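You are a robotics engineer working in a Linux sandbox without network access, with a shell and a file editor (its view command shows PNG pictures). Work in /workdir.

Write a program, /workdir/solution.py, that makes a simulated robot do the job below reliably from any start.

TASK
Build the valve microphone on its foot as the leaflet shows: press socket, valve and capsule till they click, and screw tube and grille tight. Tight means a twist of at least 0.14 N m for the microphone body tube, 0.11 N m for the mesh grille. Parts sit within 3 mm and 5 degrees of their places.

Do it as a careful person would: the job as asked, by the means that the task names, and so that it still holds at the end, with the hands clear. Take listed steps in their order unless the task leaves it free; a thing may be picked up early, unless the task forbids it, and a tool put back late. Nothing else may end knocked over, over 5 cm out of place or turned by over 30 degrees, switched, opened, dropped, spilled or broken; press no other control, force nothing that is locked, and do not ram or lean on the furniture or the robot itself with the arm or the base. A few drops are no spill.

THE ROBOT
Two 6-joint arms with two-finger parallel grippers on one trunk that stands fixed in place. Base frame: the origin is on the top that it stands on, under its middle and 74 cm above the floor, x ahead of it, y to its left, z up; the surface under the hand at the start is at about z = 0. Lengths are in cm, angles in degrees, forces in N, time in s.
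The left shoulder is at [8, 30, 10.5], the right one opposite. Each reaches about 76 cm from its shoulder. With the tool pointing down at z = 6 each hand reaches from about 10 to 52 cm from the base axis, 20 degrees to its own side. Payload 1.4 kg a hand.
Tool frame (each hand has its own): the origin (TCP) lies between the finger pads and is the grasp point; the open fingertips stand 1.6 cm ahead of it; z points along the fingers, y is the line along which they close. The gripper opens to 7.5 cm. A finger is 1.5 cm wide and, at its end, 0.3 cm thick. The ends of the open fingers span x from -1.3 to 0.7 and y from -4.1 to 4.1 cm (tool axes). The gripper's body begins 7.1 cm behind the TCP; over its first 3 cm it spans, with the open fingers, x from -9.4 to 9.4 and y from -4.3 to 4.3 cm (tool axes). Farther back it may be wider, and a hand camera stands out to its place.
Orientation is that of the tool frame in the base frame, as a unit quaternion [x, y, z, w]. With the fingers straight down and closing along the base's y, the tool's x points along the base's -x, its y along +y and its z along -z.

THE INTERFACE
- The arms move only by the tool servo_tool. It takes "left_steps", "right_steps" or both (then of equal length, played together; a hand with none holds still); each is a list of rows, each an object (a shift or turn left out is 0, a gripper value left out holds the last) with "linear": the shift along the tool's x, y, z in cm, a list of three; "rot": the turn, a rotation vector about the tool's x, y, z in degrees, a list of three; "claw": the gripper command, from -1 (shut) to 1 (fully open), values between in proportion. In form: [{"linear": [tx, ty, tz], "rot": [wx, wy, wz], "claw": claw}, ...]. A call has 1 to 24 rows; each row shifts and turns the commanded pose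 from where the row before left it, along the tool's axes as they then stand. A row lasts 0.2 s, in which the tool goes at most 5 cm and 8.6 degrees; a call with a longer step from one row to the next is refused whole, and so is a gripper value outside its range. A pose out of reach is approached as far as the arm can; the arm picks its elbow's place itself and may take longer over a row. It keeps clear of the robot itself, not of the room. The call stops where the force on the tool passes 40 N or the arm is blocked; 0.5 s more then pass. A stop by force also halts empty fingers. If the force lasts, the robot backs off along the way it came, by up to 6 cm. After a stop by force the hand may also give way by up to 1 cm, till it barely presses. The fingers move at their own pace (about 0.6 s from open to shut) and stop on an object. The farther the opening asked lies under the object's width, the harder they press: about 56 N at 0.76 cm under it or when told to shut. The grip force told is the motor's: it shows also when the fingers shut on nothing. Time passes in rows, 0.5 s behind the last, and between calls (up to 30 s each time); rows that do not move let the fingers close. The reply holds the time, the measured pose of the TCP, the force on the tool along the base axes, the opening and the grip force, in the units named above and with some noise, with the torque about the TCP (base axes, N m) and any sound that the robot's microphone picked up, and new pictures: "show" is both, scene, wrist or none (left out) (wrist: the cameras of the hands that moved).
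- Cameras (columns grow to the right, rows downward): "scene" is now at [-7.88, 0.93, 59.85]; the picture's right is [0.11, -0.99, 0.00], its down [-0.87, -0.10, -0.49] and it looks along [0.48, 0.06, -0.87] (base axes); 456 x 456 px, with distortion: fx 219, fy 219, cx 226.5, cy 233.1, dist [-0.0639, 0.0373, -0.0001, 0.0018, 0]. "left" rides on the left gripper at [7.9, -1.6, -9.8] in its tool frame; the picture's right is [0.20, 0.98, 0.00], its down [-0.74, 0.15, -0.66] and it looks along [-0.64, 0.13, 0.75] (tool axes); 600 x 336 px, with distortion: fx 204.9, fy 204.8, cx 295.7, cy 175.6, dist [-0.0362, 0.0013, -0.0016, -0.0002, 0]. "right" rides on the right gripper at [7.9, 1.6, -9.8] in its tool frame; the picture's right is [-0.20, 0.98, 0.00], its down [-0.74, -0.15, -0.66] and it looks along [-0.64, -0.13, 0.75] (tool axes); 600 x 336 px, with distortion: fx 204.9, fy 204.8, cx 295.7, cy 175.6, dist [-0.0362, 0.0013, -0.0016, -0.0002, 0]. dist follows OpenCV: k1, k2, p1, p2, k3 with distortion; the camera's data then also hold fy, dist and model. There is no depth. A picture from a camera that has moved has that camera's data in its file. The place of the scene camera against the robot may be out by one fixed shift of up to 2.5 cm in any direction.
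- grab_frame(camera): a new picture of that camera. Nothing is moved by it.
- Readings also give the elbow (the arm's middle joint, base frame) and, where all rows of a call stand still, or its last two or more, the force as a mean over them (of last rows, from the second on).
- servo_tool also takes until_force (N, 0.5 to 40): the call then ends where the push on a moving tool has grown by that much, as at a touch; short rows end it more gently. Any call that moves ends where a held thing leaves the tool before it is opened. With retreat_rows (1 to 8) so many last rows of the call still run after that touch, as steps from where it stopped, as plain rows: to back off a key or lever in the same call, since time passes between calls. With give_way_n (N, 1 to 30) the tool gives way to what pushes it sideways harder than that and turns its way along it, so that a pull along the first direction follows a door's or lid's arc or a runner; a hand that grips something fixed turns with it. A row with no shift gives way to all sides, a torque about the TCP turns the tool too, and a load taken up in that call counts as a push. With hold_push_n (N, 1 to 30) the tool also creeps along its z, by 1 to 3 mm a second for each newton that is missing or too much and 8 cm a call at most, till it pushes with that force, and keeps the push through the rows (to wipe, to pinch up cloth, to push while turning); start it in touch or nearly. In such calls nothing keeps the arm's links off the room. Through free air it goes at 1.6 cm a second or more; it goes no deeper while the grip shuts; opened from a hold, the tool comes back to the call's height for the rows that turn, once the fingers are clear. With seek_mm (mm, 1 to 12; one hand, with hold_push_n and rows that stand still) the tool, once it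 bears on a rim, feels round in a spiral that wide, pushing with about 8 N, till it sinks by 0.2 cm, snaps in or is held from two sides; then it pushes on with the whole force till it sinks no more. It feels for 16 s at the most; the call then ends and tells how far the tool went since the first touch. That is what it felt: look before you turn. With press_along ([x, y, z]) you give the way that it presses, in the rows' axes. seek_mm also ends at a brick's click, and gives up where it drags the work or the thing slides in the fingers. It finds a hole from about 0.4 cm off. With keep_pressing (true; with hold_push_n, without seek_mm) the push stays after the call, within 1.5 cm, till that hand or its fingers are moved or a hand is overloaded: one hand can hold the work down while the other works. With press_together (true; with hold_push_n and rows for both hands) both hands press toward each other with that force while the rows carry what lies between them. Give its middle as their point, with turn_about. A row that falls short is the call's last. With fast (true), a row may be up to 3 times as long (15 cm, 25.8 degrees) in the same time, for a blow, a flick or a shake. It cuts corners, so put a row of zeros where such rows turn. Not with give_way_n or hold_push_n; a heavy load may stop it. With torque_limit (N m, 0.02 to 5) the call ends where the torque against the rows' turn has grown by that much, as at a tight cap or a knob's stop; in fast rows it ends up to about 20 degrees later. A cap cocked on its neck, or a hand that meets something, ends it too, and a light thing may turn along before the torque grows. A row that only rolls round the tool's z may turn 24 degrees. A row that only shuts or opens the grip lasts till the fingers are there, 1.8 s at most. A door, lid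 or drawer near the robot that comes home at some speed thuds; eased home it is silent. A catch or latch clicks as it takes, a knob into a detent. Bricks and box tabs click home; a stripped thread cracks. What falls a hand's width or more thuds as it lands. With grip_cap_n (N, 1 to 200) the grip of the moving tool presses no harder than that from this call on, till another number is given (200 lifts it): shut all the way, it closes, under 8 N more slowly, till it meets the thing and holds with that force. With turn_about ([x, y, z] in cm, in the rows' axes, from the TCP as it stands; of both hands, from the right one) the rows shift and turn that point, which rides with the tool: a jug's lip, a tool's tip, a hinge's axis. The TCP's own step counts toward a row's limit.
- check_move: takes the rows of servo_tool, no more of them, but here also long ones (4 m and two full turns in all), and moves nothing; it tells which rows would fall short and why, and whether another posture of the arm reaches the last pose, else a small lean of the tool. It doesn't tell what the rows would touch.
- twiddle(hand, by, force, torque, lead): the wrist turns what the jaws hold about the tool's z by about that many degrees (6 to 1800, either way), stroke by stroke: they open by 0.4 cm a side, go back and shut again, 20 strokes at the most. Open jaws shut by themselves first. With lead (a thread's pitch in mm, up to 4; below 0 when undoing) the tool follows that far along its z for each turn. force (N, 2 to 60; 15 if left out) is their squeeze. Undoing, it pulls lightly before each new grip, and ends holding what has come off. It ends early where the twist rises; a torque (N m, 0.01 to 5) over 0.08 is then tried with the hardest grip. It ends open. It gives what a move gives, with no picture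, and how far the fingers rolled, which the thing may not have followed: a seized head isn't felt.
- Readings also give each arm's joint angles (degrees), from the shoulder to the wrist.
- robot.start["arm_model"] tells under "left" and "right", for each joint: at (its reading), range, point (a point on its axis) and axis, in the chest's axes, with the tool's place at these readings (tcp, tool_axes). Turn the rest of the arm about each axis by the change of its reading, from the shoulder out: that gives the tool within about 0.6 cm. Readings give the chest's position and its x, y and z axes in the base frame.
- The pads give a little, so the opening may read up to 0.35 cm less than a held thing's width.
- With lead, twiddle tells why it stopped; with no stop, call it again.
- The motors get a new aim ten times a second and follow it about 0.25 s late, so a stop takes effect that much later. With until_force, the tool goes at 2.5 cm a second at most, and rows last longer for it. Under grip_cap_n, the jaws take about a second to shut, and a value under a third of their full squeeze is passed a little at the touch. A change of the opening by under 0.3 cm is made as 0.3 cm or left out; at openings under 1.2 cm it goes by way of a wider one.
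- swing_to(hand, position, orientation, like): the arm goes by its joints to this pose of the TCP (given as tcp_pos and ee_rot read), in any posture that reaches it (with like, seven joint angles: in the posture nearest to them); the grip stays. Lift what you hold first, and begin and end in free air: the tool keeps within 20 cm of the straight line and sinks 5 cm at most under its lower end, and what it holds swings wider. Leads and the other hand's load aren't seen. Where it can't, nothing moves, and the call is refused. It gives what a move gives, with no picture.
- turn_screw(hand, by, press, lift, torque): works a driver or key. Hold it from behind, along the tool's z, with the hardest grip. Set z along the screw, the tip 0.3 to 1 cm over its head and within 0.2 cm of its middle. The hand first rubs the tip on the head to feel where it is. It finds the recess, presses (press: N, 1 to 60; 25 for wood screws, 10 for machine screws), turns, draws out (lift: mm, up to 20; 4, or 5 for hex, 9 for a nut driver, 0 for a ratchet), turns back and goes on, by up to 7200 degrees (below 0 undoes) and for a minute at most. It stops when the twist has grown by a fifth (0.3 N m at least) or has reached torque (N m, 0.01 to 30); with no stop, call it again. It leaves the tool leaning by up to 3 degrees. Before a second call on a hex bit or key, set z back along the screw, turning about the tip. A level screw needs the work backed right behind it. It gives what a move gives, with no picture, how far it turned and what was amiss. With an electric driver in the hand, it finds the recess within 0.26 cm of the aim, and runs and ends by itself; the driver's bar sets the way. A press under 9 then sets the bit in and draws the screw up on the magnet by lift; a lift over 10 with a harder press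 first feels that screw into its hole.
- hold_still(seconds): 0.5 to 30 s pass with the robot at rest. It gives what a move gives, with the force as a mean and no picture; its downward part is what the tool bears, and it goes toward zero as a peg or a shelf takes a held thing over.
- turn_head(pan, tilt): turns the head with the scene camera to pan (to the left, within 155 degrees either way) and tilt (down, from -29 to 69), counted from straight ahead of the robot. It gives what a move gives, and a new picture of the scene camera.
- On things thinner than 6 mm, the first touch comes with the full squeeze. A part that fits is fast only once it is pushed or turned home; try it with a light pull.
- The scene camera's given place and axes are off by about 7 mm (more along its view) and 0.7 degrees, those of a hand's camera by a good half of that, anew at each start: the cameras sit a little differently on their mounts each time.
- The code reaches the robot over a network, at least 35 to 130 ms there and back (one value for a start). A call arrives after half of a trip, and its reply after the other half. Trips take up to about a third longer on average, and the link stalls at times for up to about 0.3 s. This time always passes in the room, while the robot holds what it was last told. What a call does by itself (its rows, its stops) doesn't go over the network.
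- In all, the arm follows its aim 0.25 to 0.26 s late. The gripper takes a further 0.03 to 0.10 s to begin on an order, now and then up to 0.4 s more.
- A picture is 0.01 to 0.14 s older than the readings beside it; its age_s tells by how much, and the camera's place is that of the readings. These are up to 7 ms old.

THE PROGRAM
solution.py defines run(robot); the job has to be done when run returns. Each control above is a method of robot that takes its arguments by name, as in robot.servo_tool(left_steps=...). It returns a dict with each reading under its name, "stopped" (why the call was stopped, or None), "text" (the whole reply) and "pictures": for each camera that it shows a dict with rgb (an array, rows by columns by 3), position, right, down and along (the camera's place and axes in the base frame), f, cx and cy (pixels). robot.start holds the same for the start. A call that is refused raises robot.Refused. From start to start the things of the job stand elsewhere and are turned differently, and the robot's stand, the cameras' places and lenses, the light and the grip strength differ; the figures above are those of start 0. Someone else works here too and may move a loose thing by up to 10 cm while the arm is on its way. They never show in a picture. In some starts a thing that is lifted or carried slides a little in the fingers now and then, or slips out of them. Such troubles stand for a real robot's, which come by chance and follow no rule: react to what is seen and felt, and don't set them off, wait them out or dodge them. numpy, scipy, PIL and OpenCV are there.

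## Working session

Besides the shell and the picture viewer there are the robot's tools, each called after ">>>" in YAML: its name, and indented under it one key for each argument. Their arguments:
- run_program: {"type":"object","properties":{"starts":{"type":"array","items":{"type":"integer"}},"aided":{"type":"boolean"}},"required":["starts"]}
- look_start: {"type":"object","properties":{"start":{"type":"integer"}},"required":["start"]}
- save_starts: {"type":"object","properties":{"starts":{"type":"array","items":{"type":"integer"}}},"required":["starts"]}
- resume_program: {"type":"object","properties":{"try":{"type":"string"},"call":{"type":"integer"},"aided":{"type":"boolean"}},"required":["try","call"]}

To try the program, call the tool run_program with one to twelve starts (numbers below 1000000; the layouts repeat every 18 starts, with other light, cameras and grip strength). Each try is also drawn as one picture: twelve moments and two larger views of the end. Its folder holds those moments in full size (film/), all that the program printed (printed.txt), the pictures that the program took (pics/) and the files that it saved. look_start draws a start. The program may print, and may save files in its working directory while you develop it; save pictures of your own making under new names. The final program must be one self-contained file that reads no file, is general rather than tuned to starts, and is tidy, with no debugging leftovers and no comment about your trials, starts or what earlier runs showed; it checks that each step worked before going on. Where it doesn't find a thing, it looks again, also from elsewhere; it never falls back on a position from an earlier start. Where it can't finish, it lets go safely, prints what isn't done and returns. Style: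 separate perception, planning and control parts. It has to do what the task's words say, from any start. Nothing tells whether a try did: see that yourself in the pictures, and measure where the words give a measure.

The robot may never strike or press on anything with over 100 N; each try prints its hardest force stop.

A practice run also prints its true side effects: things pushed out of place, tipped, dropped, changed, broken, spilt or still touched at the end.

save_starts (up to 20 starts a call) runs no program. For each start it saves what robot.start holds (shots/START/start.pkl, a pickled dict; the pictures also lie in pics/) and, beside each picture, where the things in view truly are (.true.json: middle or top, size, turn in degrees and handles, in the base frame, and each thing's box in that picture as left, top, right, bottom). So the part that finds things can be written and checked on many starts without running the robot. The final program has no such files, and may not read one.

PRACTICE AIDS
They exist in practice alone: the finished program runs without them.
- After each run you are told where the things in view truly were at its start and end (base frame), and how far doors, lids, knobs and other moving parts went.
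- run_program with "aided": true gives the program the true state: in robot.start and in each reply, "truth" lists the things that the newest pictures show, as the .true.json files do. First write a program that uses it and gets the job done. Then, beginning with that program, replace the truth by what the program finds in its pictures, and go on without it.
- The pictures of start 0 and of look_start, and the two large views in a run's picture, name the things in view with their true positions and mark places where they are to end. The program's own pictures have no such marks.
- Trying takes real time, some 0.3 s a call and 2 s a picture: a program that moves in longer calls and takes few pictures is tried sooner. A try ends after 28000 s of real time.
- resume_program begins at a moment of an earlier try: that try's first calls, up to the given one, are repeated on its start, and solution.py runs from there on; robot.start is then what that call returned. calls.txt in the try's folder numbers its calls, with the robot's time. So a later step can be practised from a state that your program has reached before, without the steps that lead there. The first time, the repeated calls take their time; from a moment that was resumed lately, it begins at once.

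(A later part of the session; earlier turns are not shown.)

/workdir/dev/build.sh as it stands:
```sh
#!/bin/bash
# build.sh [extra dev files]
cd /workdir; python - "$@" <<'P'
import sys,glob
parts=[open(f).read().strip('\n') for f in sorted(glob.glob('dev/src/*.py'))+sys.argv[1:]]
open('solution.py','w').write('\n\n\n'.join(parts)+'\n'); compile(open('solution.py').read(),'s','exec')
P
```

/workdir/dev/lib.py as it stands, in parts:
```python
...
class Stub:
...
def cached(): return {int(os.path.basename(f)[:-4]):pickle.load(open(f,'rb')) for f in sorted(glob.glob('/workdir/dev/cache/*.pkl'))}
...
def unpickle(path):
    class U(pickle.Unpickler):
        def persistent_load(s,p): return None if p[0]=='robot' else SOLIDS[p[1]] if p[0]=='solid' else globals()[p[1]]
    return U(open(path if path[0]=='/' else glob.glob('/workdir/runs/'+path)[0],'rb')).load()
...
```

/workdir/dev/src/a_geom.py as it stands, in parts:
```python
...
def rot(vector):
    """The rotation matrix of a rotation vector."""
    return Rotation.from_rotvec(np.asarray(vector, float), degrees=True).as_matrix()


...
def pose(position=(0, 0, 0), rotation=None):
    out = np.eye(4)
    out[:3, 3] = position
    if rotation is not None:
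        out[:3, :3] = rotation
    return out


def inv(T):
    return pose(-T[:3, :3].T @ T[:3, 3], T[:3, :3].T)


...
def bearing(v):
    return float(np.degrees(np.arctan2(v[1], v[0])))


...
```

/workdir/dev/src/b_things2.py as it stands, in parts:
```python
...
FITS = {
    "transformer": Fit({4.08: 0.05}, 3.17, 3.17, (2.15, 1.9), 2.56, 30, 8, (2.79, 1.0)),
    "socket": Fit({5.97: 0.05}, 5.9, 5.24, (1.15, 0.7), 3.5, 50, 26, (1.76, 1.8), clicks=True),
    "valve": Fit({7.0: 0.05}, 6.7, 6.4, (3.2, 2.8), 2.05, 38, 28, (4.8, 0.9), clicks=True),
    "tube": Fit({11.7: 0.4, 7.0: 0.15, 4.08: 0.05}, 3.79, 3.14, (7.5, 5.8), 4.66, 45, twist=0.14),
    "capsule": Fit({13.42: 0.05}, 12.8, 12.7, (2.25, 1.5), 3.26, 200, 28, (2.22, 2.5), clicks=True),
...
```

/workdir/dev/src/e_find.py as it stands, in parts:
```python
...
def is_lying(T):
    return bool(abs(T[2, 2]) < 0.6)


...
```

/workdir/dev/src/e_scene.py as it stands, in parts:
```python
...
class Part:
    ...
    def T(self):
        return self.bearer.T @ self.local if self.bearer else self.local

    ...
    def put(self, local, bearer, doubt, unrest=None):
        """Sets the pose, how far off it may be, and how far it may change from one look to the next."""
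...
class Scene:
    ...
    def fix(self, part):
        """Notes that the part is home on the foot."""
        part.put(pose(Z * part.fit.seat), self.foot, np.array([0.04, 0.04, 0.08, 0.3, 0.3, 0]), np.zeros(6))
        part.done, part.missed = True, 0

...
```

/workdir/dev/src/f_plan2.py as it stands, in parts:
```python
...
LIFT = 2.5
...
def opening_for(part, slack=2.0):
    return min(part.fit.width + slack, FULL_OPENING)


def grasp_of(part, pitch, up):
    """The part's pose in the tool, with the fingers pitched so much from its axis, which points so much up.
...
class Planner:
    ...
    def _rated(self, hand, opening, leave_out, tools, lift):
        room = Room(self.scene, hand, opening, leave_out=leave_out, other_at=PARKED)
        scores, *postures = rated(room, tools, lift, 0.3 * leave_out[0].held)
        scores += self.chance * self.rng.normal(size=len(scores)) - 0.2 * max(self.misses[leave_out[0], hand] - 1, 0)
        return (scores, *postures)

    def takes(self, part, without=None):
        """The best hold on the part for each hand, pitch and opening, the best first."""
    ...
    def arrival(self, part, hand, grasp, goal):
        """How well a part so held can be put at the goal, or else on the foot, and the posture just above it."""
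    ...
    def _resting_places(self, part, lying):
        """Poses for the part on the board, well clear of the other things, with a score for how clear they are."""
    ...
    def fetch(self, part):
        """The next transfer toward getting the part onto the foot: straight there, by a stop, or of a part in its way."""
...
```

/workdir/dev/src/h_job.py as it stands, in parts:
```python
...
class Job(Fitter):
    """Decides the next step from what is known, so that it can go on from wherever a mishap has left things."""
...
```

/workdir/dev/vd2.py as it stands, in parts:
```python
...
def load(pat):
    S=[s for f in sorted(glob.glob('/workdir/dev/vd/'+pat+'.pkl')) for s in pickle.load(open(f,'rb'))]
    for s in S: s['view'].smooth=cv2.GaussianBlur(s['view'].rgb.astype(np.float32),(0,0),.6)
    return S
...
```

```bash
cd /workdir; grep -v "  look\|  bear\|  twist" runs/037_start113/steps.txt | cut -c1-140 | sed -n 10,45p; cat runs/037_start113/ck.txt | head -8 | tr '\n' ' '; echo; grep -v "  look\|  bear\|  twist" runs/037_start112/steps.txt | grep "> take\|> lay\|> insert\|> press\|> screw\|TROUBLE\|> close_in" | cut -c1-110
```

```text
      grille err [-0.03  0.04  0.02] tilt 0/0 
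      foam err [ 0.03 -0.03  0.04] tilt 18/18
  29   93.6 > take transformer
  29   93.6 > close_in transformer left score -0.4 pitch 8 open 4.5600000000000005
  38  125.0 < close_in  err [0.01 0.01 0.01] tilt 0/0 on foot [19.31 -0.05  0.71] cpu 1
  42  131.6 < take  err [-0.01 -0.04 -0.05] tilt 0/0 on foot [19.22  2.26  0.61] cpu 2
  42  131.6 > carry transformer
  44  137.4 < carry  err [ 0.08 -0.04 -0.06] tilt 0/1 on foot [0.22 5.61 0.37] cpu 0
  44  137.4 > insert transformer
  44  137.4 > watch transformer
  46  145.1 < watch  err [ 0.09 -0.01 -0.04] tilt 0/1 on foot [0.16 5.63 0.44] cpu 1
  46  145.1 > line_up transformer
  55  158.0 < line_up  err [0.01 0.02 0.03] tilt 1/1 on foot [0.05 4.27 0.1 ] cpu 2
  59  163.4 > let_go transformer
  62  168.5 < let_go  err [ 0.07  0.1  -0.01] tilt 0/0 on foot [0.09 3.13 0.31] cpu 1
  62  168.5 < insert  err [ 0.07  0.1  -0.01] tilt 0/0 on foot [0.09 3.13 0.31] cpu 4
  62  168.5 > take transformer
  62  168.5 > close_in transformer right score -0.6 pitch 56 open 4.5600000000000005
  77  195.1 < close_in  err [0.09 0.08 0.02] tilt 0/0 on foot [0.09 3.17 0.12] cpu 2
  81  201.5 < take  err [ 0.09 -0.    0.04] tilt 1/0 on foot [0.07 5.49 0.39] cpu 2
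  81  201.5 > lay_down transformer
  81  201.5 > carry transformer
  84  211.8 < carry  err [-0.02 -0.13  0.12] tilt 89/88 on foot [13.37  3.89 89.14] cpu 1
  88  216.9 > let_go transformer
  91  221.4 TROUBLE transformer the transformer is not where it was
  91  221.4 > inspect transformer
  97  247.5 < inspect  err [ 0.04 -0.03 -0.03] tilt 90/90 on foot [12.76  1.17 90.17] cpu 1
  97  247.5 TROUBLE transformer no hand can take it to its place
  97  247.5 > inspect transformer
 101  265.2 < inspect  err [ 0.02 -0.08  0.02] tilt 90/90 on foot [12.81  1.21 90.22] cpu 1
 101  265.2 TROUBLE transformer no hand can take it to its place
 101  265.2 > inspect transformer
 105  281.5 < inspect  err [ 0.03 -0.05  0.02] tilt 90/90 on foot [12.77  1.22 90.2 ] cpu 1
 105  281.5 TROUBLE transformer no hand can take it to its place
 105  281.5 > inspect transformer
 107  289.5 < inspect  err [ 0.03 -0.04  0.01] tilt 90/90 on foot [12.76  1.2  90.14] cpu 1
transformer 29 transformer 44 transformer 62 transformer 62 transformer 91 transformer 97 transformer 101 transformer 105 
  28   80.4 > take transformer
  28   80.4 > close_in transformer left score -0.4 pitch -0 open 4.5600000000000005
  43  122.1 > insert transformer
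  77  171.7 > take transformer
  77  171.7 > close_in transformer left score -0.6 pitch -56 open 4.5600000000000005
  95  201.6 > lay_down transformer
 111  226.2 TROUBLE transformer the transformer is not where it was
 111  226.2 > take transformer
 111  226.2 > close_in transformer right score -2.2 pitch -56 open 3.66
 131  275.1 > insert transformer
 142  290.3 > take socket
 142  290.3 > close_in socket right score -0.8 pitch 32 open 5.5
 166  330.1 > insert socket
 203  388.6 > press_home socket
 203  388.6 > close_in socket left score -0.4 pitch -0 open 1.8
 233  434.6 > press_home socket
 233  434.6 > close_in socket left score -0.4 pitch -0 open 1.8
 259  467.7 > take socket
 259  467.7 > close_in socket right score -0.4 pitch 16 open 5.5
 278  507.6 > lay_down socket
 290  525.0 > take transformer
 290  525.0 > close_in transformer right score -0.7 pitch -48 open 4.5600000000000005
 316  562.2 > lay_down transformer
 327  584.8 TROUBLE transformer the transformer is not where it was
 327  584.8 > take transformer
 327  584.8 > close_in transformer left score -1.2 pitch -48 open 4.5600000000000005
 351  640.5 > insert transformer
 364  657.5 > press_home transformer
 364  657.5 > close_in transformer left score -0.3 pitch -0 open 1.0
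 391  695.0 > take socket
 391  695.0 > close_in socket right score -0.7 pitch 16 open 5.5
 411  733.3 > insert socket
 468  821.4 > take valve
 468  821.4 > close_in valve left score -0.6 pitch 112 open 4.05
 489  865.0 > lay_down valve
 503  886.0 > take valve
 503  886.0 > close_in valve right score -0.7 pitch 48 open 4.05
 527  939.6 > insert valve
 547  973.0 > take tube
 547  973.0 > close_in tube right score -0.7 pitch -56 open 6.66
 572 1017.8 > lay_down tube
 586 1046.8 > take tube
 586 1046.8 > close_in tube left score -0.4 pitch 24 open 6.66
 608 1091.4 > insert tube
 637 1142.1 > screw tube
 637 1142.1 > close_in tube left score 0.9 pitch -0 open 6.66
 881 1513.1 > take capsule
 881 1513.1 > close_in capsule right score -0.6 pitch 40 open 5.26
 911 1574.4 > insert capsule
 922 1592.7 TROUBLE capsule the capsule has not gone in
 922 1592.7 > insert capsule
 962 1651.9 > press_home capsule
 962 1651.9 > close_in capsule left score -1.0 pitch 16 open 2.5
 986 1688.5 > take grille
 986 1688.5 > close_in grille left score -0.4 pitch 40 open 6.66
1015 1734.1 > insert grille
1046 1781.0 > screw grille
1046 1781.0 > close_in grille left score 0.2 pitch 16 open 6.66
1282 2137.9 > take foam
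1282 2137.9 > close_in foam left score -0.4 pitch 56 open 7.5
1310 2187.0 > insert foam
```

```bash
cd /workdir/dev && export OMP_NUM_THREADS=1; cat > p4.py <<'E'
from lib import *
j=unpickle(sys.argv[1]); sc=j.scene; P=j.planner; p=sc.parts[sys.argv[2]]
print(p.middle,p.T[:3,2])
holds=P.takes(p)
pit=lambda g: np.degrees(np.arctan2(-g[0,2],-g[2,2]))
print([(h.hand.name[0],round(pit(h.grasp)),round(h.score,1)) for h in holds])
places,merits=P._resting_places(p,True); print(len(places))
for hand,pitch in itertools.product(sc.hands,(-64,-56,-48,-40,40,48,56,64,72)):
    g=grasp_of(p,pitch,0); score=P.arrival(p,hand,g,None)[0]
    turns=[bearing(-T[2]) for T in places]
    tools=places@np.array([pose(rotation=rot(t*Z)) for t in turns])@inv(g)
    s=P._rated(hand,opening_for(p),[p],tools,LIFT)[0]
    print(hand.name,pitch,'arr %.1f'%score,'take n',(s>-np.inf).sum(),'best %.1f'%s.max())
t=time.time(); pl=P.fetch(p); print(pl and (pl.score,pl.hold.hand.name,pit(pl.hold.grasp),pl.goal is not None),time.time()-t)
E
for r in 113/ck_97 124/ck_$(tail -1 ../runs/037_start124/ck.txt | cut -d' ' -f2) 110/ck_$(tail -1 ../runs/037_start110/ck.txt | cut -d' ' -f2); do python p4.py 037_start$r.pkl transformer; done
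```

```text
[28.11 -2.78  2.37] [ 0.77 -0.64 -0.  ]
[('l', 128, np.float64(-0.5)), ('l', 120, np.float64(-0.5)), ('l', 112, np.float64(-0.6)), ('r', -120, np.float64(-0.6)), ('r', -104, np.float64(-0.6)), ('r', -128, np.float64(-0.6)), ('r', -96, np.float64(-0.6)), ('r', -112, np.float64(-0.6)), ('r', -80, np.float64(-0.6)), ('r', -88, np.float64(-0.7)), ('r', -72, np.float64(-0.7)), ('r', 112, np.float64(-0.8)), ('l', 136, np.float64(-0.8)), ('r', -64, np.float64(-0.8)), ('r', 120, np.float64(-0.9)), ('r', 128, np.float64(-1.0)), ('r', 128, np.float64(-1.5)), ('r', 136, np.float64(-2.0)), ('r', 136, np.float64(-2.4))]
2144
left -64 arr -inf take n 0 best -inf
left -56 arr -3.2 take n 0 best -inf
left -48 arr -2.5 take n 0 best -inf
left -40 arr -2.2 take n 0 best -inf
left 40 arr -1.6 take n 0 best -inf
left 48 arr -inf take n 0 best -inf
left 56 arr -inf take n 190 best -0.5
left 64 arr -inf take n 334 best -0.5
left 72 arr -inf take n 486 best -0.4
right -64 arr -inf take n 0 best -inf
right -56 arr -inf take n 0 best -inf
right -48 arr -inf take n 0 best -inf
right -40 arr -2.5 take n 0 best -inf
right 40 arr -1.5 take n 0 best -inf
right 48 arr -inf take n 20 best -0.6
right 56 arr -inf take n 232 best -0.5
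right 64 arr -inf take n 329 best -0.5
right 72 arr -inf take n 443 best -0.4
None 3.3219447135925293
[21.73 -8.44  2.41] [-0.17 -0.99 -0.  ]
[('l', 112, np.float64(0.4)), ('l', 120, np.float64(-0.0)), ('l', 128, np.float64(-0.1)), ('r', -96, np.float64(-0.1)), ('r', -72, np.float64(-0.3)), ('r', -88, np.float64(-0.5)), ('l', 104, np.float64(-0.6)), ('l', 96, np.float64(-0.6)), ('l', 88, np.float64(-0.7)), ('r', -104, np.float64(-0.7)), ('r', -80, np.float64(-1.0)), ('r', -112, np.float64(-1.3)), ('r', -120, np.float64(-2.6))]
1596
left -64 arr -inf take n 0 best -inf
left -56 arr -2.6 take n 0 best -inf
left -48 arr -2.6 take n 0 best -inf
left -40 arr -1.6 take n 0 best -inf
left 40 arr -0.9 take n 0 best -inf
left 48 arr -inf take n 0 best -inf
left 56 arr -inf take n 106 best 0.2
left 64 arr -inf take n 226 best 0.9
left 72 arr -inf take n 383 best 0.7
right -64 arr -inf take n 0 best -inf
right -56 arr -inf take n 0 best -inf
right -48 arr -2.5 take n 0 best -inf
right -40 arr -1.9 take n 0 best -inf
right 40 arr -0.8 take n 0 best -inf
right 48 arr -inf take n 1 best -0.7
right 56 arr -inf take n 62 best 0.6
right 64 arr -inf take n 145 best 0.8
right 72 arr -inf take n 284 best 0.7
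None 3.9161477088928223
[29.45  2.08  2.35] [ 0.94  0.34 -0.  ]
[('r', 136, np.float64(0.5)), ('l', -112, np.float64(0.5)), ('l', 128, np.float64(-0.4)), ('r', 104, np.float64(-0.4)), ('l', -104, np.float64(-0.4)), ('l', 80, np.float64(-0.4)), ('l', 88, np.float64(-0.4)), ('l', -88, np.float64(-0.5)), ('r', 88, np.float64(-0.6)), ('r', 128, np.float64(-0.7)), ('l', 120, np.float64(-0.7)), ('r', 120, np.float64(-0.7)), ('r', 112, np.float64(-0.8)), ('r', 96, np.float64(-0.8)), ('l', -80, np.float64(-0.8)), ('l', 104, np.float64(-0.8)), ('l', 96, np.float64(-1.0)), ('l', -96, np.float64(-1.1)), ('l', 112, np.float64(-1.2)), ('l', 72, np.float64(-1.4)), ('l', -96, np.float64(-1.4)), ('l', -72, np.float64(-1.4)), ('l', 112, np.float64(-2.4)), ('l', -72, np.float64(-2.6))]
2250
left -64 arr -inf take n 0 best -inf
left -56 arr -2.6 take n 0 best -inf
left -48 arr -1.7 take n 0 best -inf
left -40 arr -1.5 take n 0 best -inf
left 40 arr -1.2 take n 0 best -inf
left 48 arr -inf take n 1 best -1.4
left 56 arr -inf take n 159 best 0.3
left 64 arr -inf take n 338 best 0.5
left 72 arr -inf take n 501 best 1.3
right -64 arr -inf take n 0 best -inf
right -56 arr -inf take n 0 best -inf
right -48 arr -inf take n 0 best -inf
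right -40 arr -2.3 take n 0 best -inf
right 40 arr -1.0 take n 0 best -inf
right 48 arr -inf take n 14 best -0.1
right 56 arr -inf take n 159 best 0.6
right 64 arr -inf take n 302 best 0.7
right 72 arr -inf take n 444 best 0.9
None 4.936146974563599
```

```bash
cd /workdir/dev && cat p1.py; ls cache | tr '\n' ' '
```

```text
from lib import *
C=cached(); sel=[int(a) for a in sys.argv[1].split(',') if a] if ',' in sys.argv[1] else sorted(C)[int(sys.argv[1])::2]
for n in sel:
    c=C[n]; j=Job(Stub(pickle.load(open('/workdir/runs/024_start20/log.pkl','rb'))[0][2])); sc=j.scene; sc.board,sc.origin=c['board'],c['origin']; out=[]
    for k,T in c['poses'].items(): sc.parts[k].put(T,None,np.zeros(6))
    for name in FITS:
        p=sc.parts[name]; o=name[:3]
        for step in range(4):
            t=time.time(); pl=j.planner.fetch(p)
            if pl is None: o+=' NONE'; break
            h=pl.hold; o+=' %s%s%.0f%s %.1f'%('' if h.part is p else '['+h.part.name+']',h.hand.name[0],np.degrees(np.arctan2(-h.grasp[0,2],-h.grasp[2,2])),'n' if h.opening<opening_for(h.part) else '',pl.score)+('(%.0fs)'%(time.time()-t) if time.time()-t>4 else '')
            if pl.goal is None: break
            o+='>'; h.part.local=pl.goal
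        p.put(sc.foot.T@pose(Z*p.fit.rest),None,np.zeros(6))
        if p.fit.twist: h,turn=j.planner.stroke(p); o+=' S%d'%turn
        if name in('capsule','foam') and not j.planner.push(p): o+=' NOPUSH'
        sc.fix(p); out.append(o)
    print(n,'|'.join(out),flush=True)
0.pkl 1.pkl 11.pkl 17.pkl 20.pkl 24.pkl 25.pkl 26.pkl 28.pkl 3.pkl 30.pkl 31.pkl 32.pkl 33.pkl 34.pkl 4.pkl 5.pkl 9.pkl 
```

```bash
cd /workdir/dev && export OMP_NUM_THREADS=1; cat > p5.py <<'E'
# planner on dropped parts: p5.py part[,part] [hold]
from lib import *
C=cached(); rng=np.random.default_rng(1); start=pickle.load(open('/workdir/runs/024_start20/log.pkl','rb'))[0][2]
for name in sys.argv[1].split(','):
  if len(sys.argv)>2: FITS[name]=FITS[name]._replace(hold=(FITS[name].hold[0],float(sys.argv[2])))
  res=[]
  for n in sorted(C):
    c=C[n]; j=Job(Stub(start)); sc=j.scene; sc.board,sc.origin=c['board'],c['origin']
    for k,T in c['poses'].items(): sc.parts[k].put(T,None,np.zeros(6))
    for k in FITS:
        if k==name: break
        sc.fix(sc.parts[k])
    p=sc.parts[name]; pl_,_=j.planner._resting_places(p,True); p.local=pl_[rng.integers(len(pl_))]; o=''
    for step in range(4):
        pl=j.planner.fetch(p)
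        if pl is None: o+='NONE'; break
        h=pl.hold; o+='%s%s%.0f'%('' if h.part is p else '['+h.part.name+']',h.hand.name[0],np.degrees(np.arctan2(-h.grasp[0,2],-h.grasp[2,2])))
        if pl.goal is None: o+='(%.1f)'%pl.score; break
        o+='>' if is_lying(pl.goal) else '^'; h.part.local=pl.goal
    res.append(o)
  print(name,FITS[name].hold,' '.join(res),flush=True)
E
(python p5.py transformer 2.3; python p5.py socket,capsule) > /tmp/a.txt & (python p5.py transformer 2.15; python p5.py grille,foam) > /tmp/b.txt; wait; cat /tmp/a.txt /tmp/b.txt
```

```text
transformer (2.15, 2.3) l88>l56(-1.7) r112>l56(-1.6) l104>l56(-1.8) r-48^r8(-0.9) r88>r48(-1.4) r-96>r48(-1.4) r64(-1.8) l112>l56(-1.7) l64(-2.3) r-112>r48(-1.4) l112>r48(-1.4) l56(-2.0) l-72>r56(-1.5) r-48^r8(-0.9) r64(-1.9) r-80>r56(-1.6) r96>r48(-1.4) l56(-2.1)
socket (1.15, 0.7) l88>l56(-1.5) l64(-1.5) l64(-1.9) r112>r48(-1.2) r56(-2.2) r80>r56(-1.3) l-56>r56(-1.3) l112>l56(-1.5) l96>r56(-1.3) r-104>r48(-1.2) l88>l56(-1.3) l96>l56(-1.5) l-96>l56(-1.5) l-88>r56(-1.5) r56(-1.4) r56(-2.2) l-72>l56(-1.5) l64(-1.9)
capsule (2.25, 1.5) r64(-2.2) r-72>l64(-2.0) l128>r64(-2.1) l48^l24(-0.8) l64(-2.1) r-88>r56(-2.0) l-88>l56(-2.1) r-96>r56(-2.0) l-72>r56(-2.0) l128>r48(-1.9) l-112>l56(-2.0) l112>r64(-2.0) r-104>r56(-1.9) r-48^l24(-0.8) l104>r56(-2.0) r-96>r56(-2.0) l56(-2.1) r-48^l32(-0.9)
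transformer (2.15, 2.15) l88>l56(-1.9) r112>l56(-1.7) l96>l56(-1.9) r-48^r8(-0.9) r88>r48(-1.5) r-96>r48(-1.5) r64(-1.9) l112>l56(-1.8) l64(-2.5) r-112>r48(-1.6) l112>r48(-1.5) l56(-2.1) l-72>r56(-1.7) r-48^r8(-0.9) r64(-2.0) r-80>r56(-1.7) r96>r48(-1.6) l56(-2.2)
grille (2.4, 2.2) l64(-1.9) r48(-1.6) r-48^l24(-0.8) l-72>r48(-1.2) r-48^l24(-0.8) r-40^l24(-0.8) l-40^l24(-0.8) l-80>l56(-1.3) l-104>l48(-1.6) r-96>r48(-1.1) l80(-2.2) l56(-1.5) l-40^l24(-0.9) l96>l56(-1.2) l-96>l48(-1.4) l-40^l24(-0.8) l56(-1.4) l72(-1.7)
foam (3.5, 3.0) r-48^l32(-0.9) l48(-1.1) l-88>l48(-1.4) l96>r48(-1.1) l80(-2.5) r-40^l32(-0.9) l136>r48(-1.1) l56(-1.6) l64(-2.0) l48(-1.8) r72(-1.6) l112>r48(-1.1) r-48^l32(-1.0) l80(-1.9) l48(-1.5) l72(-1.9) r48(-1.1) r64(-1.6)
```

```bash
cd /workdir && sed -i 's/(2.15, 1.9), 2.56/(2.15, 2.25), 2.56/' dev/src/b_things2.py && dev/build.sh dev/zdev.py dev/x_full.py
```

```text
(no output)
```

>>> run_program:
  starts: [200,201,202,203,204,205,206,207,208,209,210,214]
  aided: true

```text
start 200: the program ran to its end; ended at 1478 s after 870 calls; force stops 0; side effects: none; picture: runs/038_start200/film.png
truly, at the start (base frame, cm): microphone foot middle [25.7, 13.8, 3.2], turned 171.0 degrees; output transformer middle [33.3, 25.9, 2.5], turned -27.0 degrees; foam pop shield middle [12.4, -9.2, 3.3], turned 70.0 degrees; valve socket middle [38.0, 3.5, 2.0], turned -179.0 degrees; glass valve middle [27.0, 31.8, 2.2], turned 90.0 degrees; microphone body tube middle [36.4, 12.7, 3.5], turned 152.0 degrees; microphone capsule middle [20.1, -5.0, 2.2], turned 87.0 degrees; mesh grille middle [27.4, -19.0, 3.5], turned -163.0 degrees; microphone leaflet middle [54.4, 15.6, 13.3], turned -89.0 degrees; microphone kit board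 middle [29.0, 11.9, 0.8], turned -94.0 degrees; yellow kids t-shirt middle [31.2, 57.7, 2.7], its own corners (two of the hem, then the upper outer ends) [[24.3, 59.2, 0.1], [37.8, 68.7, 0.7], [38.8, 55.0, 0.2], [31.0, 56.4, 0.1]], the middle of its top edge [37.4, 54.9, 0.6], 20% lying open; stickers stock case middle [73.5, -15.0, 4.0], turned 0.0 degrees
truly, at the end (base frame, cm): microphone foot middle [25.7, 13.7, 3.2], turned 168.0 degrees; foam pop shield middle [25.7, 13.8, 17.6], turned -32.0 degrees; microphone body tube middle [25.7, 13.7, 9.5], turned 84.0 degrees; yellow kids t-shirt middle [31.2, 57.7, 2.7], its own corners (two of the hem, then the upper outer ends) [[24.3, 59.2, 0.1], [37.8, 68.7, 0.7], [38.8, 55.0, 0.2], [31.0, 56.4, 0.1]], the middle of its top edge [37.4, 54.9, 0.6], 20% lying open; microphone kit board middle [29.0, 11.8, 0.8], turned -94.0 degrees; microphone leaflet middle [54.4, 15.6, 13.3], turned -89.0 degrees
done ['foam'] calls 871 time 1478.0 cpu 112

start 201: the program ran to its end; ended at 1439 s after 882 calls; force stops 0; side effects: none; picture: runs/038_start201/film.png
truly, at the start (base frame, cm): microphone foot middle [26.0, 12.8, 3.2], turned 162.0 degrees; output transformer middle [40.7, 8.5, 2.5], turned -109.0 degrees; foam pop shield middle [25.9, -11.2, 3.9], turned 165.0 degrees; valve socket middle [25.7, 32.2, 2.0], turned 144.0 degrees; glass valve middle [36.5, 13.8, 2.2], turned -48.0 degrees; microphone body tube middle [32.2, -1.4, 3.5], turned 12.0 degrees; microphone capsule middle [21.9, 1.1, 2.2], turned -112.0 degrees; mesh grille middle [41.5, -16.6, 3.5], turned 39.0 degrees; microphone leaflet middle [53.9, 12.9, 13.3], turned -90.0 degrees; microphone kit board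 middle [30.8, 12.9, 0.8], turned -90.0 degrees; yellow kids t-shirt middle [31.2, 57.7, 2.7], its own corners (two of the hem, then the upper outer ends) [[24.3, 59.2, 0.1], [37.8, 68.7, 0.7], [38.8, 55.0, 0.2], [31.0, 56.4, 0.1]], the middle of its top edge [37.4, 54.9, 0.6], 20% lying open; stickers stock case middle [73.5, -15.0, 4.0], turned 0.0 degrees
truly, at the end (base frame, cm): microphone foot middle [26.0, 12.7, 3.2], turned 160.0 degrees; foam pop shield middle [26.0, 12.6, 17.6], turned 166.0 degrees; microphone body tube middle [26.0, 12.7, 9.5], turned -178.0 degrees; mesh grille middle [26.0, 12.7, 16.2], turned 70.0 degrees; yellow kids t-shirt middle [31.2, 57.7, 2.7], its own corners (two of the hem, then the upper outer ends) [[24.3, 59.2, 0.1], [37.8, 68.7, 0.7], [38.8, 55.0, 0.2], [31.0, 56.4, 0.1]], the middle of its top edge [37.4, 54.9, 0.6], 20% lying open; microphone kit board middle [30.8, 12.9, 0.8], turned -90.0 degrees
While fitting the transformer: the transformer is not where it was.
done ['foam'] calls 883 time 1438.6 cpu 117

start 202: the program ran to its end; ended at 1843 s after 1063 calls; force stops 0; side effects: none; picture: runs/038_start202/film.png
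truly, at the start (base frame, cm): microphone foot middle [30.2, 3.7, 3.2], turned -98.0 degrees; output transformer middle [25.7, 18.5, 2.5], turned -6.0 degrees; foam pop shield middle [11.9, -15.5, 3.6], turned 115.0 degrees; valve socket middle [21.1, 24.6, 2.0], turned -65.0 degrees; glass valve middle [27.7, -6.7, 2.1], turned -85.0 degrees; microphone body tube middle [33.1, 19.8, 3.5], turned 26.0 degrees; microphone capsule middle [11.0, 16.8, 1.1], turned 62.0 degrees; mesh grille middle [18.9, -25.3, 3.5], turned 121.0 degrees; microphone leaflet middle [49.7, 7.9, 13.3], turned -91.0 degrees; microphone kit board middle [25.3, 5.2, 0.8], turned -90.0 degrees; stickers stock case middle [68.5, -20.0, 4.0], turned 0.0 degrees; yellow kids t-shirt middle [26.2, 52.7, 2.7], its own corners (two of the hem, then the upper outer ends) [[19.3, 54.2, 0.1], [32.8, 63.7, 0.7], [33.8, 50.0, 0.2], [26.0, 51.4, 0.1]], the middle of its top edge [32.4, 49.9, 0.6], 20% lying open
truly, at the end (base frame, cm): microphone foot middle [30.3, 3.7, 3.2], turned -100.0 degrees; foam pop shield middle [30.4, 3.7, 17.6], turned -102.0 degrees; microphone body tube middle [30.3, 3.7, 9.5], turned -55.0 degrees; mesh grille middle [30.3, 3.7, 16.2], turned 139.0 degrees; yellow kids t-shirt middle [26.2, 52.7, 2.7], its own corners (two of the hem, then the upper outer ends) [[19.3, 54.2, 0.1], [32.8, 63.7, 0.7], [33.8, 50.0, 0.2], [26.0, 51.4, 0.1]], the middle of its top edge [32.4, 49.9, 0.6], 20% lying open; microphone leaflet middle [49.7, 7.9, 13.3], turned -91.0 degrees; microphone kit board middle [25.3, 5.2, 0.8], turned -90.0 degrees
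While fitting the valve: the valve cannot be put down as it is held.
While fitting the valve: the valve is not where it was.
While fitting the valve: the left arm was stopped in row 3 (left hand): the held thing left the tool; the commanded pose is now the measured one.
While fitting the grille: the left arm was kept from a pose.
While fitting the foam: the foam has not gone in.
While fitting the foam: the left arm was stopped in row 4 (left hand): the held thing left the tool; the commanded pose is now the measured one.
done ['foam'] calls 1064 time 1842.9 cpu 145

start 203: the program ran to its end; ended at 1522 s after 921 calls; force stops 0; side effects: none; picture: runs/038_start203/film.png
truly, at the start (base frame, cm): microphone foot middle [31.6, 10.2, 3.2], turned -14.0 degrees; output transformer middle [38.0, 28.3, 2.5], turned -95.0 degrees; foam pop shield middle [17.1, 17.3, 3.5], turned -40.0 degrees; valve socket middle [31.9, 29.4, 2.0], turned 47.0 degrees; glass valve middle [41.5, -2.0, 2.2], turned 64.0 degrees; microphone body tube middle [36.3, -5.1, 6.3], turned -90.0 degrees; microphone capsule middle [16.7, -2.9, 1.4], turned 70.0 degrees; mesh grille middle [37.7, -21.5, 3.5], turned 162.0 degrees; microphone leaflet middle [53.9, 7.9, 13.3], turned -90.0 degrees; microphone kit board middle [30.8, 7.9, 0.8], turned -90.0 degrees; yellow kids t-shirt middle [31.2, 52.7, 2.7], its own corners (two of the hem, then the upper outer ends) [[24.3, 54.2, 0.1], [37.8, 63.7, 0.7], [38.8, 50.0, 0.2], [31.0, 51.4, 0.1]], the middle of its top edge [37.4, 49.9, 0.6], 20% lying open; stickers stock case middle [73.5, -20.0, 4.0], turned 0.0 degrees
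truly, at the end (base frame, cm): microphone foot middle [31.6, 10.1, 3.2], turned -16.0 degrees; foam pop shield middle [31.6, 10.2, 17.6], turned -98.0 degrees; microphone body tube middle [31.6, 10.1, 9.5], turned -74.0 degrees; mesh grille middle [31.6, 10.1, 16.2], turned -112.0 degrees; yellow kids t-shirt middle [31.2, 52.7, 2.7], its own corners (two of the hem, then the upper outer ends) [[24.3, 54.2, 0.1], [37.8, 63.7, 0.7], [38.8, 50.0, 0.2], [31.0, 51.4, 0.1]], the middle of its top edge [37.4, 49.9, 0.6], 20% lying open; microphone kit board middle [30.8, 7.9, 0.8], turned -90.0 degrees
While fitting the capsule: the left arm was stopped in row 8 (left hand): the held thing left the tool; the commanded pose is now the measured one.
done ['foam'] calls 922 time 1522.2 cpu 123

start 204: the program ran to its end; ended at 1493 s after 921 calls; force stops 0; side effects: none; picture: runs/038_start204/film.png
truly, at the start (base frame, cm): microphone foot middle [30.6, 0.7, 3.2], turned -89.0 degrees; output transformer middle [40.6, 18.7, 2.5], turned -48.0 degrees; foam pop shield middle [15.4, -14.5, 2.8], turned -148.0 degrees; valve socket middle [28.1, 20.1, 2.0], turned -174.0 degrees; glass valve middle [40.7, 4.3, 2.2], turned 26.0 degrees; microphone body tube middle [27.8, -10.6, 3.5], turned -156.0 degrees; microphone capsule middle [20.1, 9.9, 2.2], turned -132.0 degrees; mesh grille middle [39.0, -26.2, 3.5], turned -139.0 degrees; yellow kids t-shirt middle [31.2, 47.7, 2.7], its own corners (two of the hem, then the upper outer ends) [[24.3, 49.2, 0.1], [37.8, 58.7, 0.7], [38.8, 45.0, 0.2], [31.0, 46.4, 0.1]], the middle of its top edge [37.4, 44.9, 0.6], 20% lying open; microphone leaflet middle [53.9, 2.9, 13.3], turned -90.0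 degrees; microphone kit board middle [30.6, 0.7, 0.8], turned -89.0 degrees; stickers stock case middle [73.5, -25.0, 4.0], turned 0.0 degrees
truly, at the end (base frame, cm): microphone foot middle [30.6, 0.7, 3.2], turned -90.0 degrees; foam pop shield middle [30.5, 0.8, 17.6], turned -101.0 degrees; microphone body tube middle [30.6, 0.7, 9.5], turned 141.0 degrees; mesh grille middle [30.6, 0.7, 16.2], turned -98.0 degrees; yellow kids t-shirt middle [31.2, 47.7, 2.7], its own corners (two of the hem, then the upper outer ends) [[24.3, 49.2, 0.1], [37.8, 58.7, 0.7], [38.8, 45.0, 0.2], [31.0, 46.4, 0.1]], the middle of its top edge [37.4, 44.9, 0.6], 20% lying open
done ['foam'] calls 922 time 1492.7 cpu 113

start 205: the program ran to its end; ended at 1859 s after 1128 calls; force stops 0; side effects: none; picture: runs/038_start205/film.png
truly, at the start (base frame, cm): microphone foot middle [35.4, 3.9, 3.2], turned 95.0 degrees; output transformer middle [31.8, 16.9, 2.5], turned 175.0 degrees; foam pop shield middle [16.2, -10.6, 3.4], turned 23.0 degrees; valve socket middle [30.7, 27.9, 2.0], turned -10.0 degrees; glass valve middle [41.1, 18.0, 2.2], turned 169.0 degrees; microphone body tube middle [40.6, -7.5, 3.5], turned 53.0 degrees; microphone capsule middle [15.5, -1.8, 1.1], turned -96.0 degrees; mesh grille middle [39.0, -19.1, 3.5], turned -114.0 degrees; microphone kit board middle [30.8, 7.9, 0.8], turned -90.0 degrees; yellow kids t-shirt middle [31.2, 52.7, 2.7], its own corners (two of the hem, then the upper outer ends) [[24.3, 54.2, 0.1], [37.8, 63.7, 0.7], [38.8, 50.0, 0.2], [31.0, 51.4, 0.1]], the middle of its top edge [37.4, 49.9, 0.6], 20% lying open; microphone leaflet middle [54.5, 4.1, 13.3], turned -90.0 degrees; stickers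 stock case middle [73.5, -20.0, 4.0], turned 0.0 degrees
truly, at the end (base frame, cm): microphone foot middle [35.2, 3.9, 3.2], turned 90.0 degrees; foam pop shield middle [35.1, 3.9, 17.6], turned 89.0 degrees; microphone body tube middle [35.2, 3.9, 9.5], turned -136.0 degrees; mesh grille middle [35.2, 3.9, 16.2], turned -65.0 degrees; yellow kids t-shirt middle [31.2, 52.7, 2.7], its own corners (two of the hem, then the upper outer ends) [[24.3, 54.2, 0.1], [37.8, 63.7, 0.7], [38.8, 50.0, 0.2], [31.0, 51.4, 0.1]], the middle of its top edge [37.4, 49.9, 0.6], 20% lying open; microphone kit board middle [30.8, 7.9, 0.8], turned -90.0 degrees
While fitting the transformer: the left arm was stopped in row 6 (left hand): the held thing left the tool; the commanded pose is now the measured one.
While fitting the tube: the left arm was kept from a pose.
While fitting the tube: the left arm was stopped in row 2 (left hand): the arm was blocked; the commanded pose is now the measured one.
done ['foam'] calls 1129 time 1858.7 cpu 147

start 206: the program ran to its end; ended at 1544 s after 960 calls; force stops 0; side effects: none; picture: runs/038_start206/film.png
truly, at the start (base frame, cm): microphone foot middle [30.8, 12.9, 3.2], turned -90.0 degrees; output transformer middle [32.6, 23.5, 2.5], turned 1.0 degrees; foam pop shield middle [17.5, 0.5, 3.6], turned 62.0 degrees; valve socket middle [27.9, 33.9, 2.0], turned 92.0 degrees; glass valve middle [41.2, 15.8, 2.1], turned 114.0 degrees; microphone body tube middle [33.8, -5.1, 3.5], turned -167.0 degrees; microphone capsule middle [21.3, -11.3, 2.2], turned 171.0 degrees; mesh grille middle [34.0, -17.3, 3.5], turned -85.0 degrees; microphone leaflet middle [53.9, 12.9, 13.3], turned -90.0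 degrees; microphone kit board middle [30.8, 12.9, 0.8], turned -90.0 degrees; yellow kids t-shirt middle [31.2, 57.7, 2.7], its own corners (two of the hem, then the upper outer ends) [[24.3, 59.2, 0.1], [37.8, 68.7, 0.7], [38.8, 55.0, 0.2], [31.0, 56.4, 0.1]], the middle of its top edge [37.4, 54.9, 0.6], 20% lying open; stickers stock case middle [73.5, -15.0, 4.0], turned 0.0 degrees
truly, at the end (base frame, cm): microphone foot middle [31.1, 12.4, 3.2], turned -96.0 degrees; foam pop shield middle [31.1, 12.5, 17.6], turned -20.0 degrees; microphone body tube middle [31.1, 12.4, 9.5], turned -67.0 degrees; yellow kids t-shirt middle [31.2, 57.7, 2.7], its own corners (two of the hem, then the upper outer ends) [[24.3, 59.2, 0.1], [37.8, 68.7, 0.7], [38.8, 55.0, 0.2], [31.0, 56.4, 0.1]], the middle of its top edge [37.4, 54.9, 0.6], 20% lying open; microphone kit board middle [30.8, 12.8, 0.8], turned -90.0 degrees; microphone leaflet middle [53.9, 12.9, 13.3], turned -90.0 degrees
While fitting the foam: the foam has not gone in.
done ['foam'] calls 961 time 1544.2 cpu 117

start 207: the program ran to its end; ended at 1574 s after 941 calls; force stops 0; side effects: none; picture: runs/038_start207/film.png
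truly, at the start (base frame, cm): microphone foot middle [29.6, 10.0, 3.2], turned 68.0 degrees; output transformer middle [29.0, 25.4, 2.5], turned -82.0 degrees; foam pop shield middle [15.4, -15.3, 2.8], turned -39.0 degrees; valve socket middle [40.7, 27.4, 2.0], turned 83.0 degrees; glass valve middle [25.8, 20.9, 3.7], turned -90.0 degrees; microphone body tube middle [32.5, -4.6, 3.5], turned 100.0 degrees; microphone capsule middle [19.7, -5.6, 2.2], turned 28.0 degrees; mesh grille middle [35.9, -18.8, 3.5], turned 28.0 degrees; microphone leaflet middle [53.9, 7.9, 13.3], turned -90.0 degrees; microphone kit board middle [30.8, 7.9, 0.8], turned -90.0 degrees; yellow kids t-shirt middle [31.2, 52.7, 2.7], its own corners (two of the hem, then the upper outer ends) [[24.3, 54.2, 0.1], [37.8, 63.7, 0.7], [38.8, 50.0, 0.2], [31.0, 51.4, 0.1]], the middle of its top edge [37.4, 49.9, 0.6], 20% lying open; stickers stock case middle [73.5, -20.0, 4.0], turned 0.0 degrees
truly, at the end (base frame, cm): microphone foot middle [29.6, 10.0, 3.2], turned 66.0 degrees; foam pop shield middle [29.6, 9.9, 17.6], turned -17.0 degrees; microphone body tube middle [29.6, 10.0, 9.5], turned 122.0 degrees; mesh grille middle [29.6, 10.0, 16.2], turned 7.0 degrees; yellow kids t-shirt middle [31.2, 52.7, 2.7], its own corners (two of the hem, then the upper outer ends) [[24.3, 54.2, 0.1], [37.8, 63.7, 0.7], [38.8, 50.0, 0.2], [31.0, 51.4, 0.1]], the middle of its top edge [37.4, 49.9, 0.6], 20% lying open; microphone kit board middle [30.8, 7.9, 0.8], turned -90.0 degrees
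While fitting the transformer: the tube is not where it was.
While fitting the valve: the valve has not gone in.
While fitting the valve: the left arm was stopped in row 2 (left hand): the held thing left the tool; the commanded pose is now the measured one.
done ['foam'] calls 942 time 1574.4 cpu 124

start 208: the program ran to its end; ended at 1678 s after 996 calls; force stops 0; side effects: none; picture: runs/038_start208/film.png
truly, at the start (base frame, cm): microphone foot middle [28.8, 13.8, 3.2], turned -136.0 degrees; output transformer middle [36.1, 32.6, 2.5], turned -161.0 degrees; foam pop shield middle [15.0, 13.6, 3.9], turned 21.0 degrees; valve socket middle [20.9, 32.9, 2.0], turned 131.0 degrees; glass valve middle [26.6, 31.3, 2.2], turned -124.0 degrees; microphone body tube middle [31.3, -0.1, 6.3], turned -90.0 degrees; microphone capsule middle [20.5, -6.7, 2.2], turned -91.0 degrees; mesh grille middle [35.1, -16.6, 3.5], turned 72.0 degrees; microphone leaflet middle [49.2, 11.4, 13.3], turned -89.0 degrees; microphone kit board middle [25.8, 12.9, 0.8], turned -90.0 degrees; stickers stock case middle [68.5, -15.0, 4.0], turned 0.0 degrees; yellow kids t-shirt middle [26.2, 57.7, 2.7], its own corners (two of the hem, then the upper outer ends) [[19.3, 59.2, 0.1], [32.8, 68.7, 0.7], [33.8, 55.0, 0.2], [26.0, 56.4, 0.1]], the middle of its top edge [32.4, 54.9, 0.6], 20% lying open
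truly, at the end (base frame, cm): microphone foot middle [28.8, 13.8, 3.2], turned -138.0 degrees; foam pop shield middle [28.8, 13.9, 17.6], turned 11.0 degrees; microphone body tube middle [28.8, 13.8, 9.5], turned -71.0 degrees; mesh grille middle [28.8, 13.8, 16.2], turned 53.0 degrees; yellow kids t-shirt middle [26.2, 57.7, 2.7], its own corners (two of the hem, then the upper outer ends) [[19.3, 59.2, 0.1], [32.8, 68.7, 0.7], [33.8, 55.0, 0.2], [26.0, 56.4, 0.1]], the middle of its top edge [32.4, 54.9, 0.6], 20% lying open; microphone kit board middle [25.8, 12.9, 0.8], turned -90.0 degrees; microphone leaflet middle [49.2, 11.4, 13.3], turned -89.0 degrees
done ['foam'] calls 997 time 1678.3 cpu 108

start 209: the program ran to its end; ended at 1462 s after 879 calls; force stops 0; side effects: none; picture: runs/038_start209/film.png
truly, at the start (base frame, cm): microphone foot middle [28.3, 7.2, 3.2], turned 12.0 degrees; output transformer middle [40.0, 23.2, 2.5], turned -167.0 degrees; foam pop shield middle [15.4, -21.3, 3.3], turned 66.0 degrees; valve socket middle [32.3, 18.0, 2.0], turned 115.0 degrees; glass valve middle [26.8, 23.2, 2.2], turned 135.0 degrees; microphone body tube middle [35.5, -12.4, 3.5], turned 32.0 degrees; microphone capsule middle [16.9, -0.8, 1.5], turned -174.0 degrees; mesh grille middle [32.5, -25.2, 3.5], turned -69.0 degrees; yellow kids t-shirt middle [31.2, 47.7, 2.7], its own corners (two of the hem, then the upper outer ends) [[24.3, 49.2, 0.1], [37.8, 58.7, 0.7], [38.8, 45.0, 0.2], [31.0, 46.4, 0.1]], the middle of its top edge [37.4, 44.9, 0.6], 20% lying open; microphone leaflet middle [54.8, 5.2, 13.3], turned -90.0 degrees; microphone kit board middle [30.8, 2.9, 0.8], turned -90.0 degrees; stickers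 stock case middle [73.5, -25.0, 4.0], turned 0.0 degrees
truly, at the end (base frame, cm): microphone foot middle [28.3, 7.2, 3.2], turned 10.0 degrees; foam pop shield middle [28.2, 7.1, 17.6], turned 130.0 degrees; microphone body tube middle [28.3, 7.2, 9.5], turned -122.0 degrees; mesh grille middle [28.3, 7.2, 16.2], turned -87.0 degrees; yellow kids t-shirt middle [31.2, 47.7, 2.7], its own corners (two of the hem, then the upper outer ends) [[24.3, 49.2, 0.1], [37.8, 58.7, 0.7], [38.8, 45.0, 0.2], [31.0, 46.4, 0.1]], the middle of its top edge [37.4, 44.9, 0.6], 20% lying open
While fitting the transformer: the left arm was stopped in row 6 (left hand): the held thing left the tool; the commanded pose is now the measured one.
done ['foam'] calls 880 time 1461.7 cpu 112

start 210: the program ran to its end; ended at 1490 s after 864 calls; force stops 0; side effects: none; picture: runs/038_start210/film.png
truly, at the start (base frame, cm): microphone foot middle [30.8, -2.1, 3.2], turned -90.0 degrees; output transformer middle [26.0, 18.1, 2.5], turned 66.0 degrees; foam pop shield middle [26.2, -26.1, 3.9], turned 93.0 degrees; valve socket middle [34.5, 14.0, 2.0], turned -54.0 degrees; glass valve middle [34.4, 19.2, 2.2], turned 170.0 degrees; microphone body tube middle [34.3, -18.3, 3.5], turned 99.0 degrees; microphone capsule middle [16.8, -0.4, 1.1], turned 94.0 degrees; mesh grille middle [33.8, -27.2, 3.5], turned -35.0 degrees; yellow kids t-shirt middle [31.2, 42.7, 2.7], its own corners (two of the hem, then the upper outer ends) [[24.3, 44.2, 0.1], [37.8, 53.7, 0.7], [38.8, 40.0, 0.2], [31.0, 41.4, 0.1]], the middle of its top edge [37.4, 39.9, 0.6], 20% lying open; microphone kit board middle [30.8, -2.1, 0.8], turned -90.0 degrees; microphone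 leaflet middle [54.6, -1.5, 13.3], turned -91.0 degrees; stickers stock case middle [73.5, -30.0, 4.0], turned 0.0 degrees
truly, at the end (base frame, cm): microphone foot middle [30.9, -2.1, 3.2], turned -92.0 degrees; foam pop shield middle [30.9, -2.2, 17.6], turned 114.0 degrees; microphone body tube middle [30.9, -2.1, 9.5], turned 152.0 degrees; mesh grille middle [30.9, -2.1, 16.2], turned 54.0 degrees; yellow kids t-shirt middle [31.2, 42.7, 2.7], its own corners (two of the hem, then the upper outer ends) [[24.3, 44.2, 0.1], [37.8, 53.7, 0.7], [38.8, 40.0, 0.2], [31.0, 41.4, 0.1]], the middle of its top edge [37.4, 39.9, 0.6], 20% lying open
done ['foam'] calls 865 time 1489.5 cpu 106

start 214: the program ran to its end; ended at 1432 s after 866 calls; force stops 0; side effects: none; picture: runs/038_start214/film.png
truly, at the start (base frame, cm): microphone foot middle [27.9, 1.4, 3.2], turned -73.0 degrees; output transformer middle [30.5, 19.0, 2.5], turned -166.0 degrees; foam pop shield middle [16.3, -19.7, 3.9], turned 1.0 degrees; valve socket middle [21.5, 24.3, 2.0], turned 93.0 degrees; glass valve middle [25.4, 16.0, 2.2], turned 27.0 degrees; microphone body tube middle [26.7, -12.9, 3.5], turned 86.0 degrees; microphone capsule middle [10.9, 5.5, 1.1], turned 86.0 degrees; mesh grille middle [28.6, -29.0, 3.5], turned -155.0 degrees; yellow kids t-shirt middle [26.2, 47.7, 2.7], its own corners (two of the hem, then the upper outer ends) [[19.3, 49.2, 0.1], [32.8, 58.7, 0.7], [33.8, 45.0, 0.2], [26.0, 46.4, 0.1]], the middle of its top edge [32.4, 44.9, 0.6], 20% lying open; microphone leaflet middle [49.5, 3.0, 13.3], turned -91.0 degrees; stickers stock case middle [68.5, -25.0, 4.0], turned 0.0 degrees; microphone kit board middle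 [25.8, 2.9, 0.8], turned -90.0 degrees
truly, at the end (base frame, cm): microphone foot middle [27.9, 1.4, 3.2], turned -74.0 degrees; foam pop shield middle [27.8, 1.4, 17.6], turned 50.0 degrees; microphone body tube middle [27.9, 1.4, 9.5], turned -46.0 degrees; mesh grille middle [27.9, 1.4, 16.2], turned -165.0 degrees; yellow kids t-shirt middle [26.2, 47.7, 2.7], its own corners (two of the hem, then the upper outer ends) [[19.3, 49.2, 0.1], [32.8, 58.7, 0.7], [33.8, 45.0, 0.2], [26.0, 46.4, 0.1]], the middle of its top edge [32.4, 44.9, 0.6], 20% lying open
While fitting the foam: the foam has not gone in.
done ['foam'] calls 867 time 1432.3 cpu 111
```

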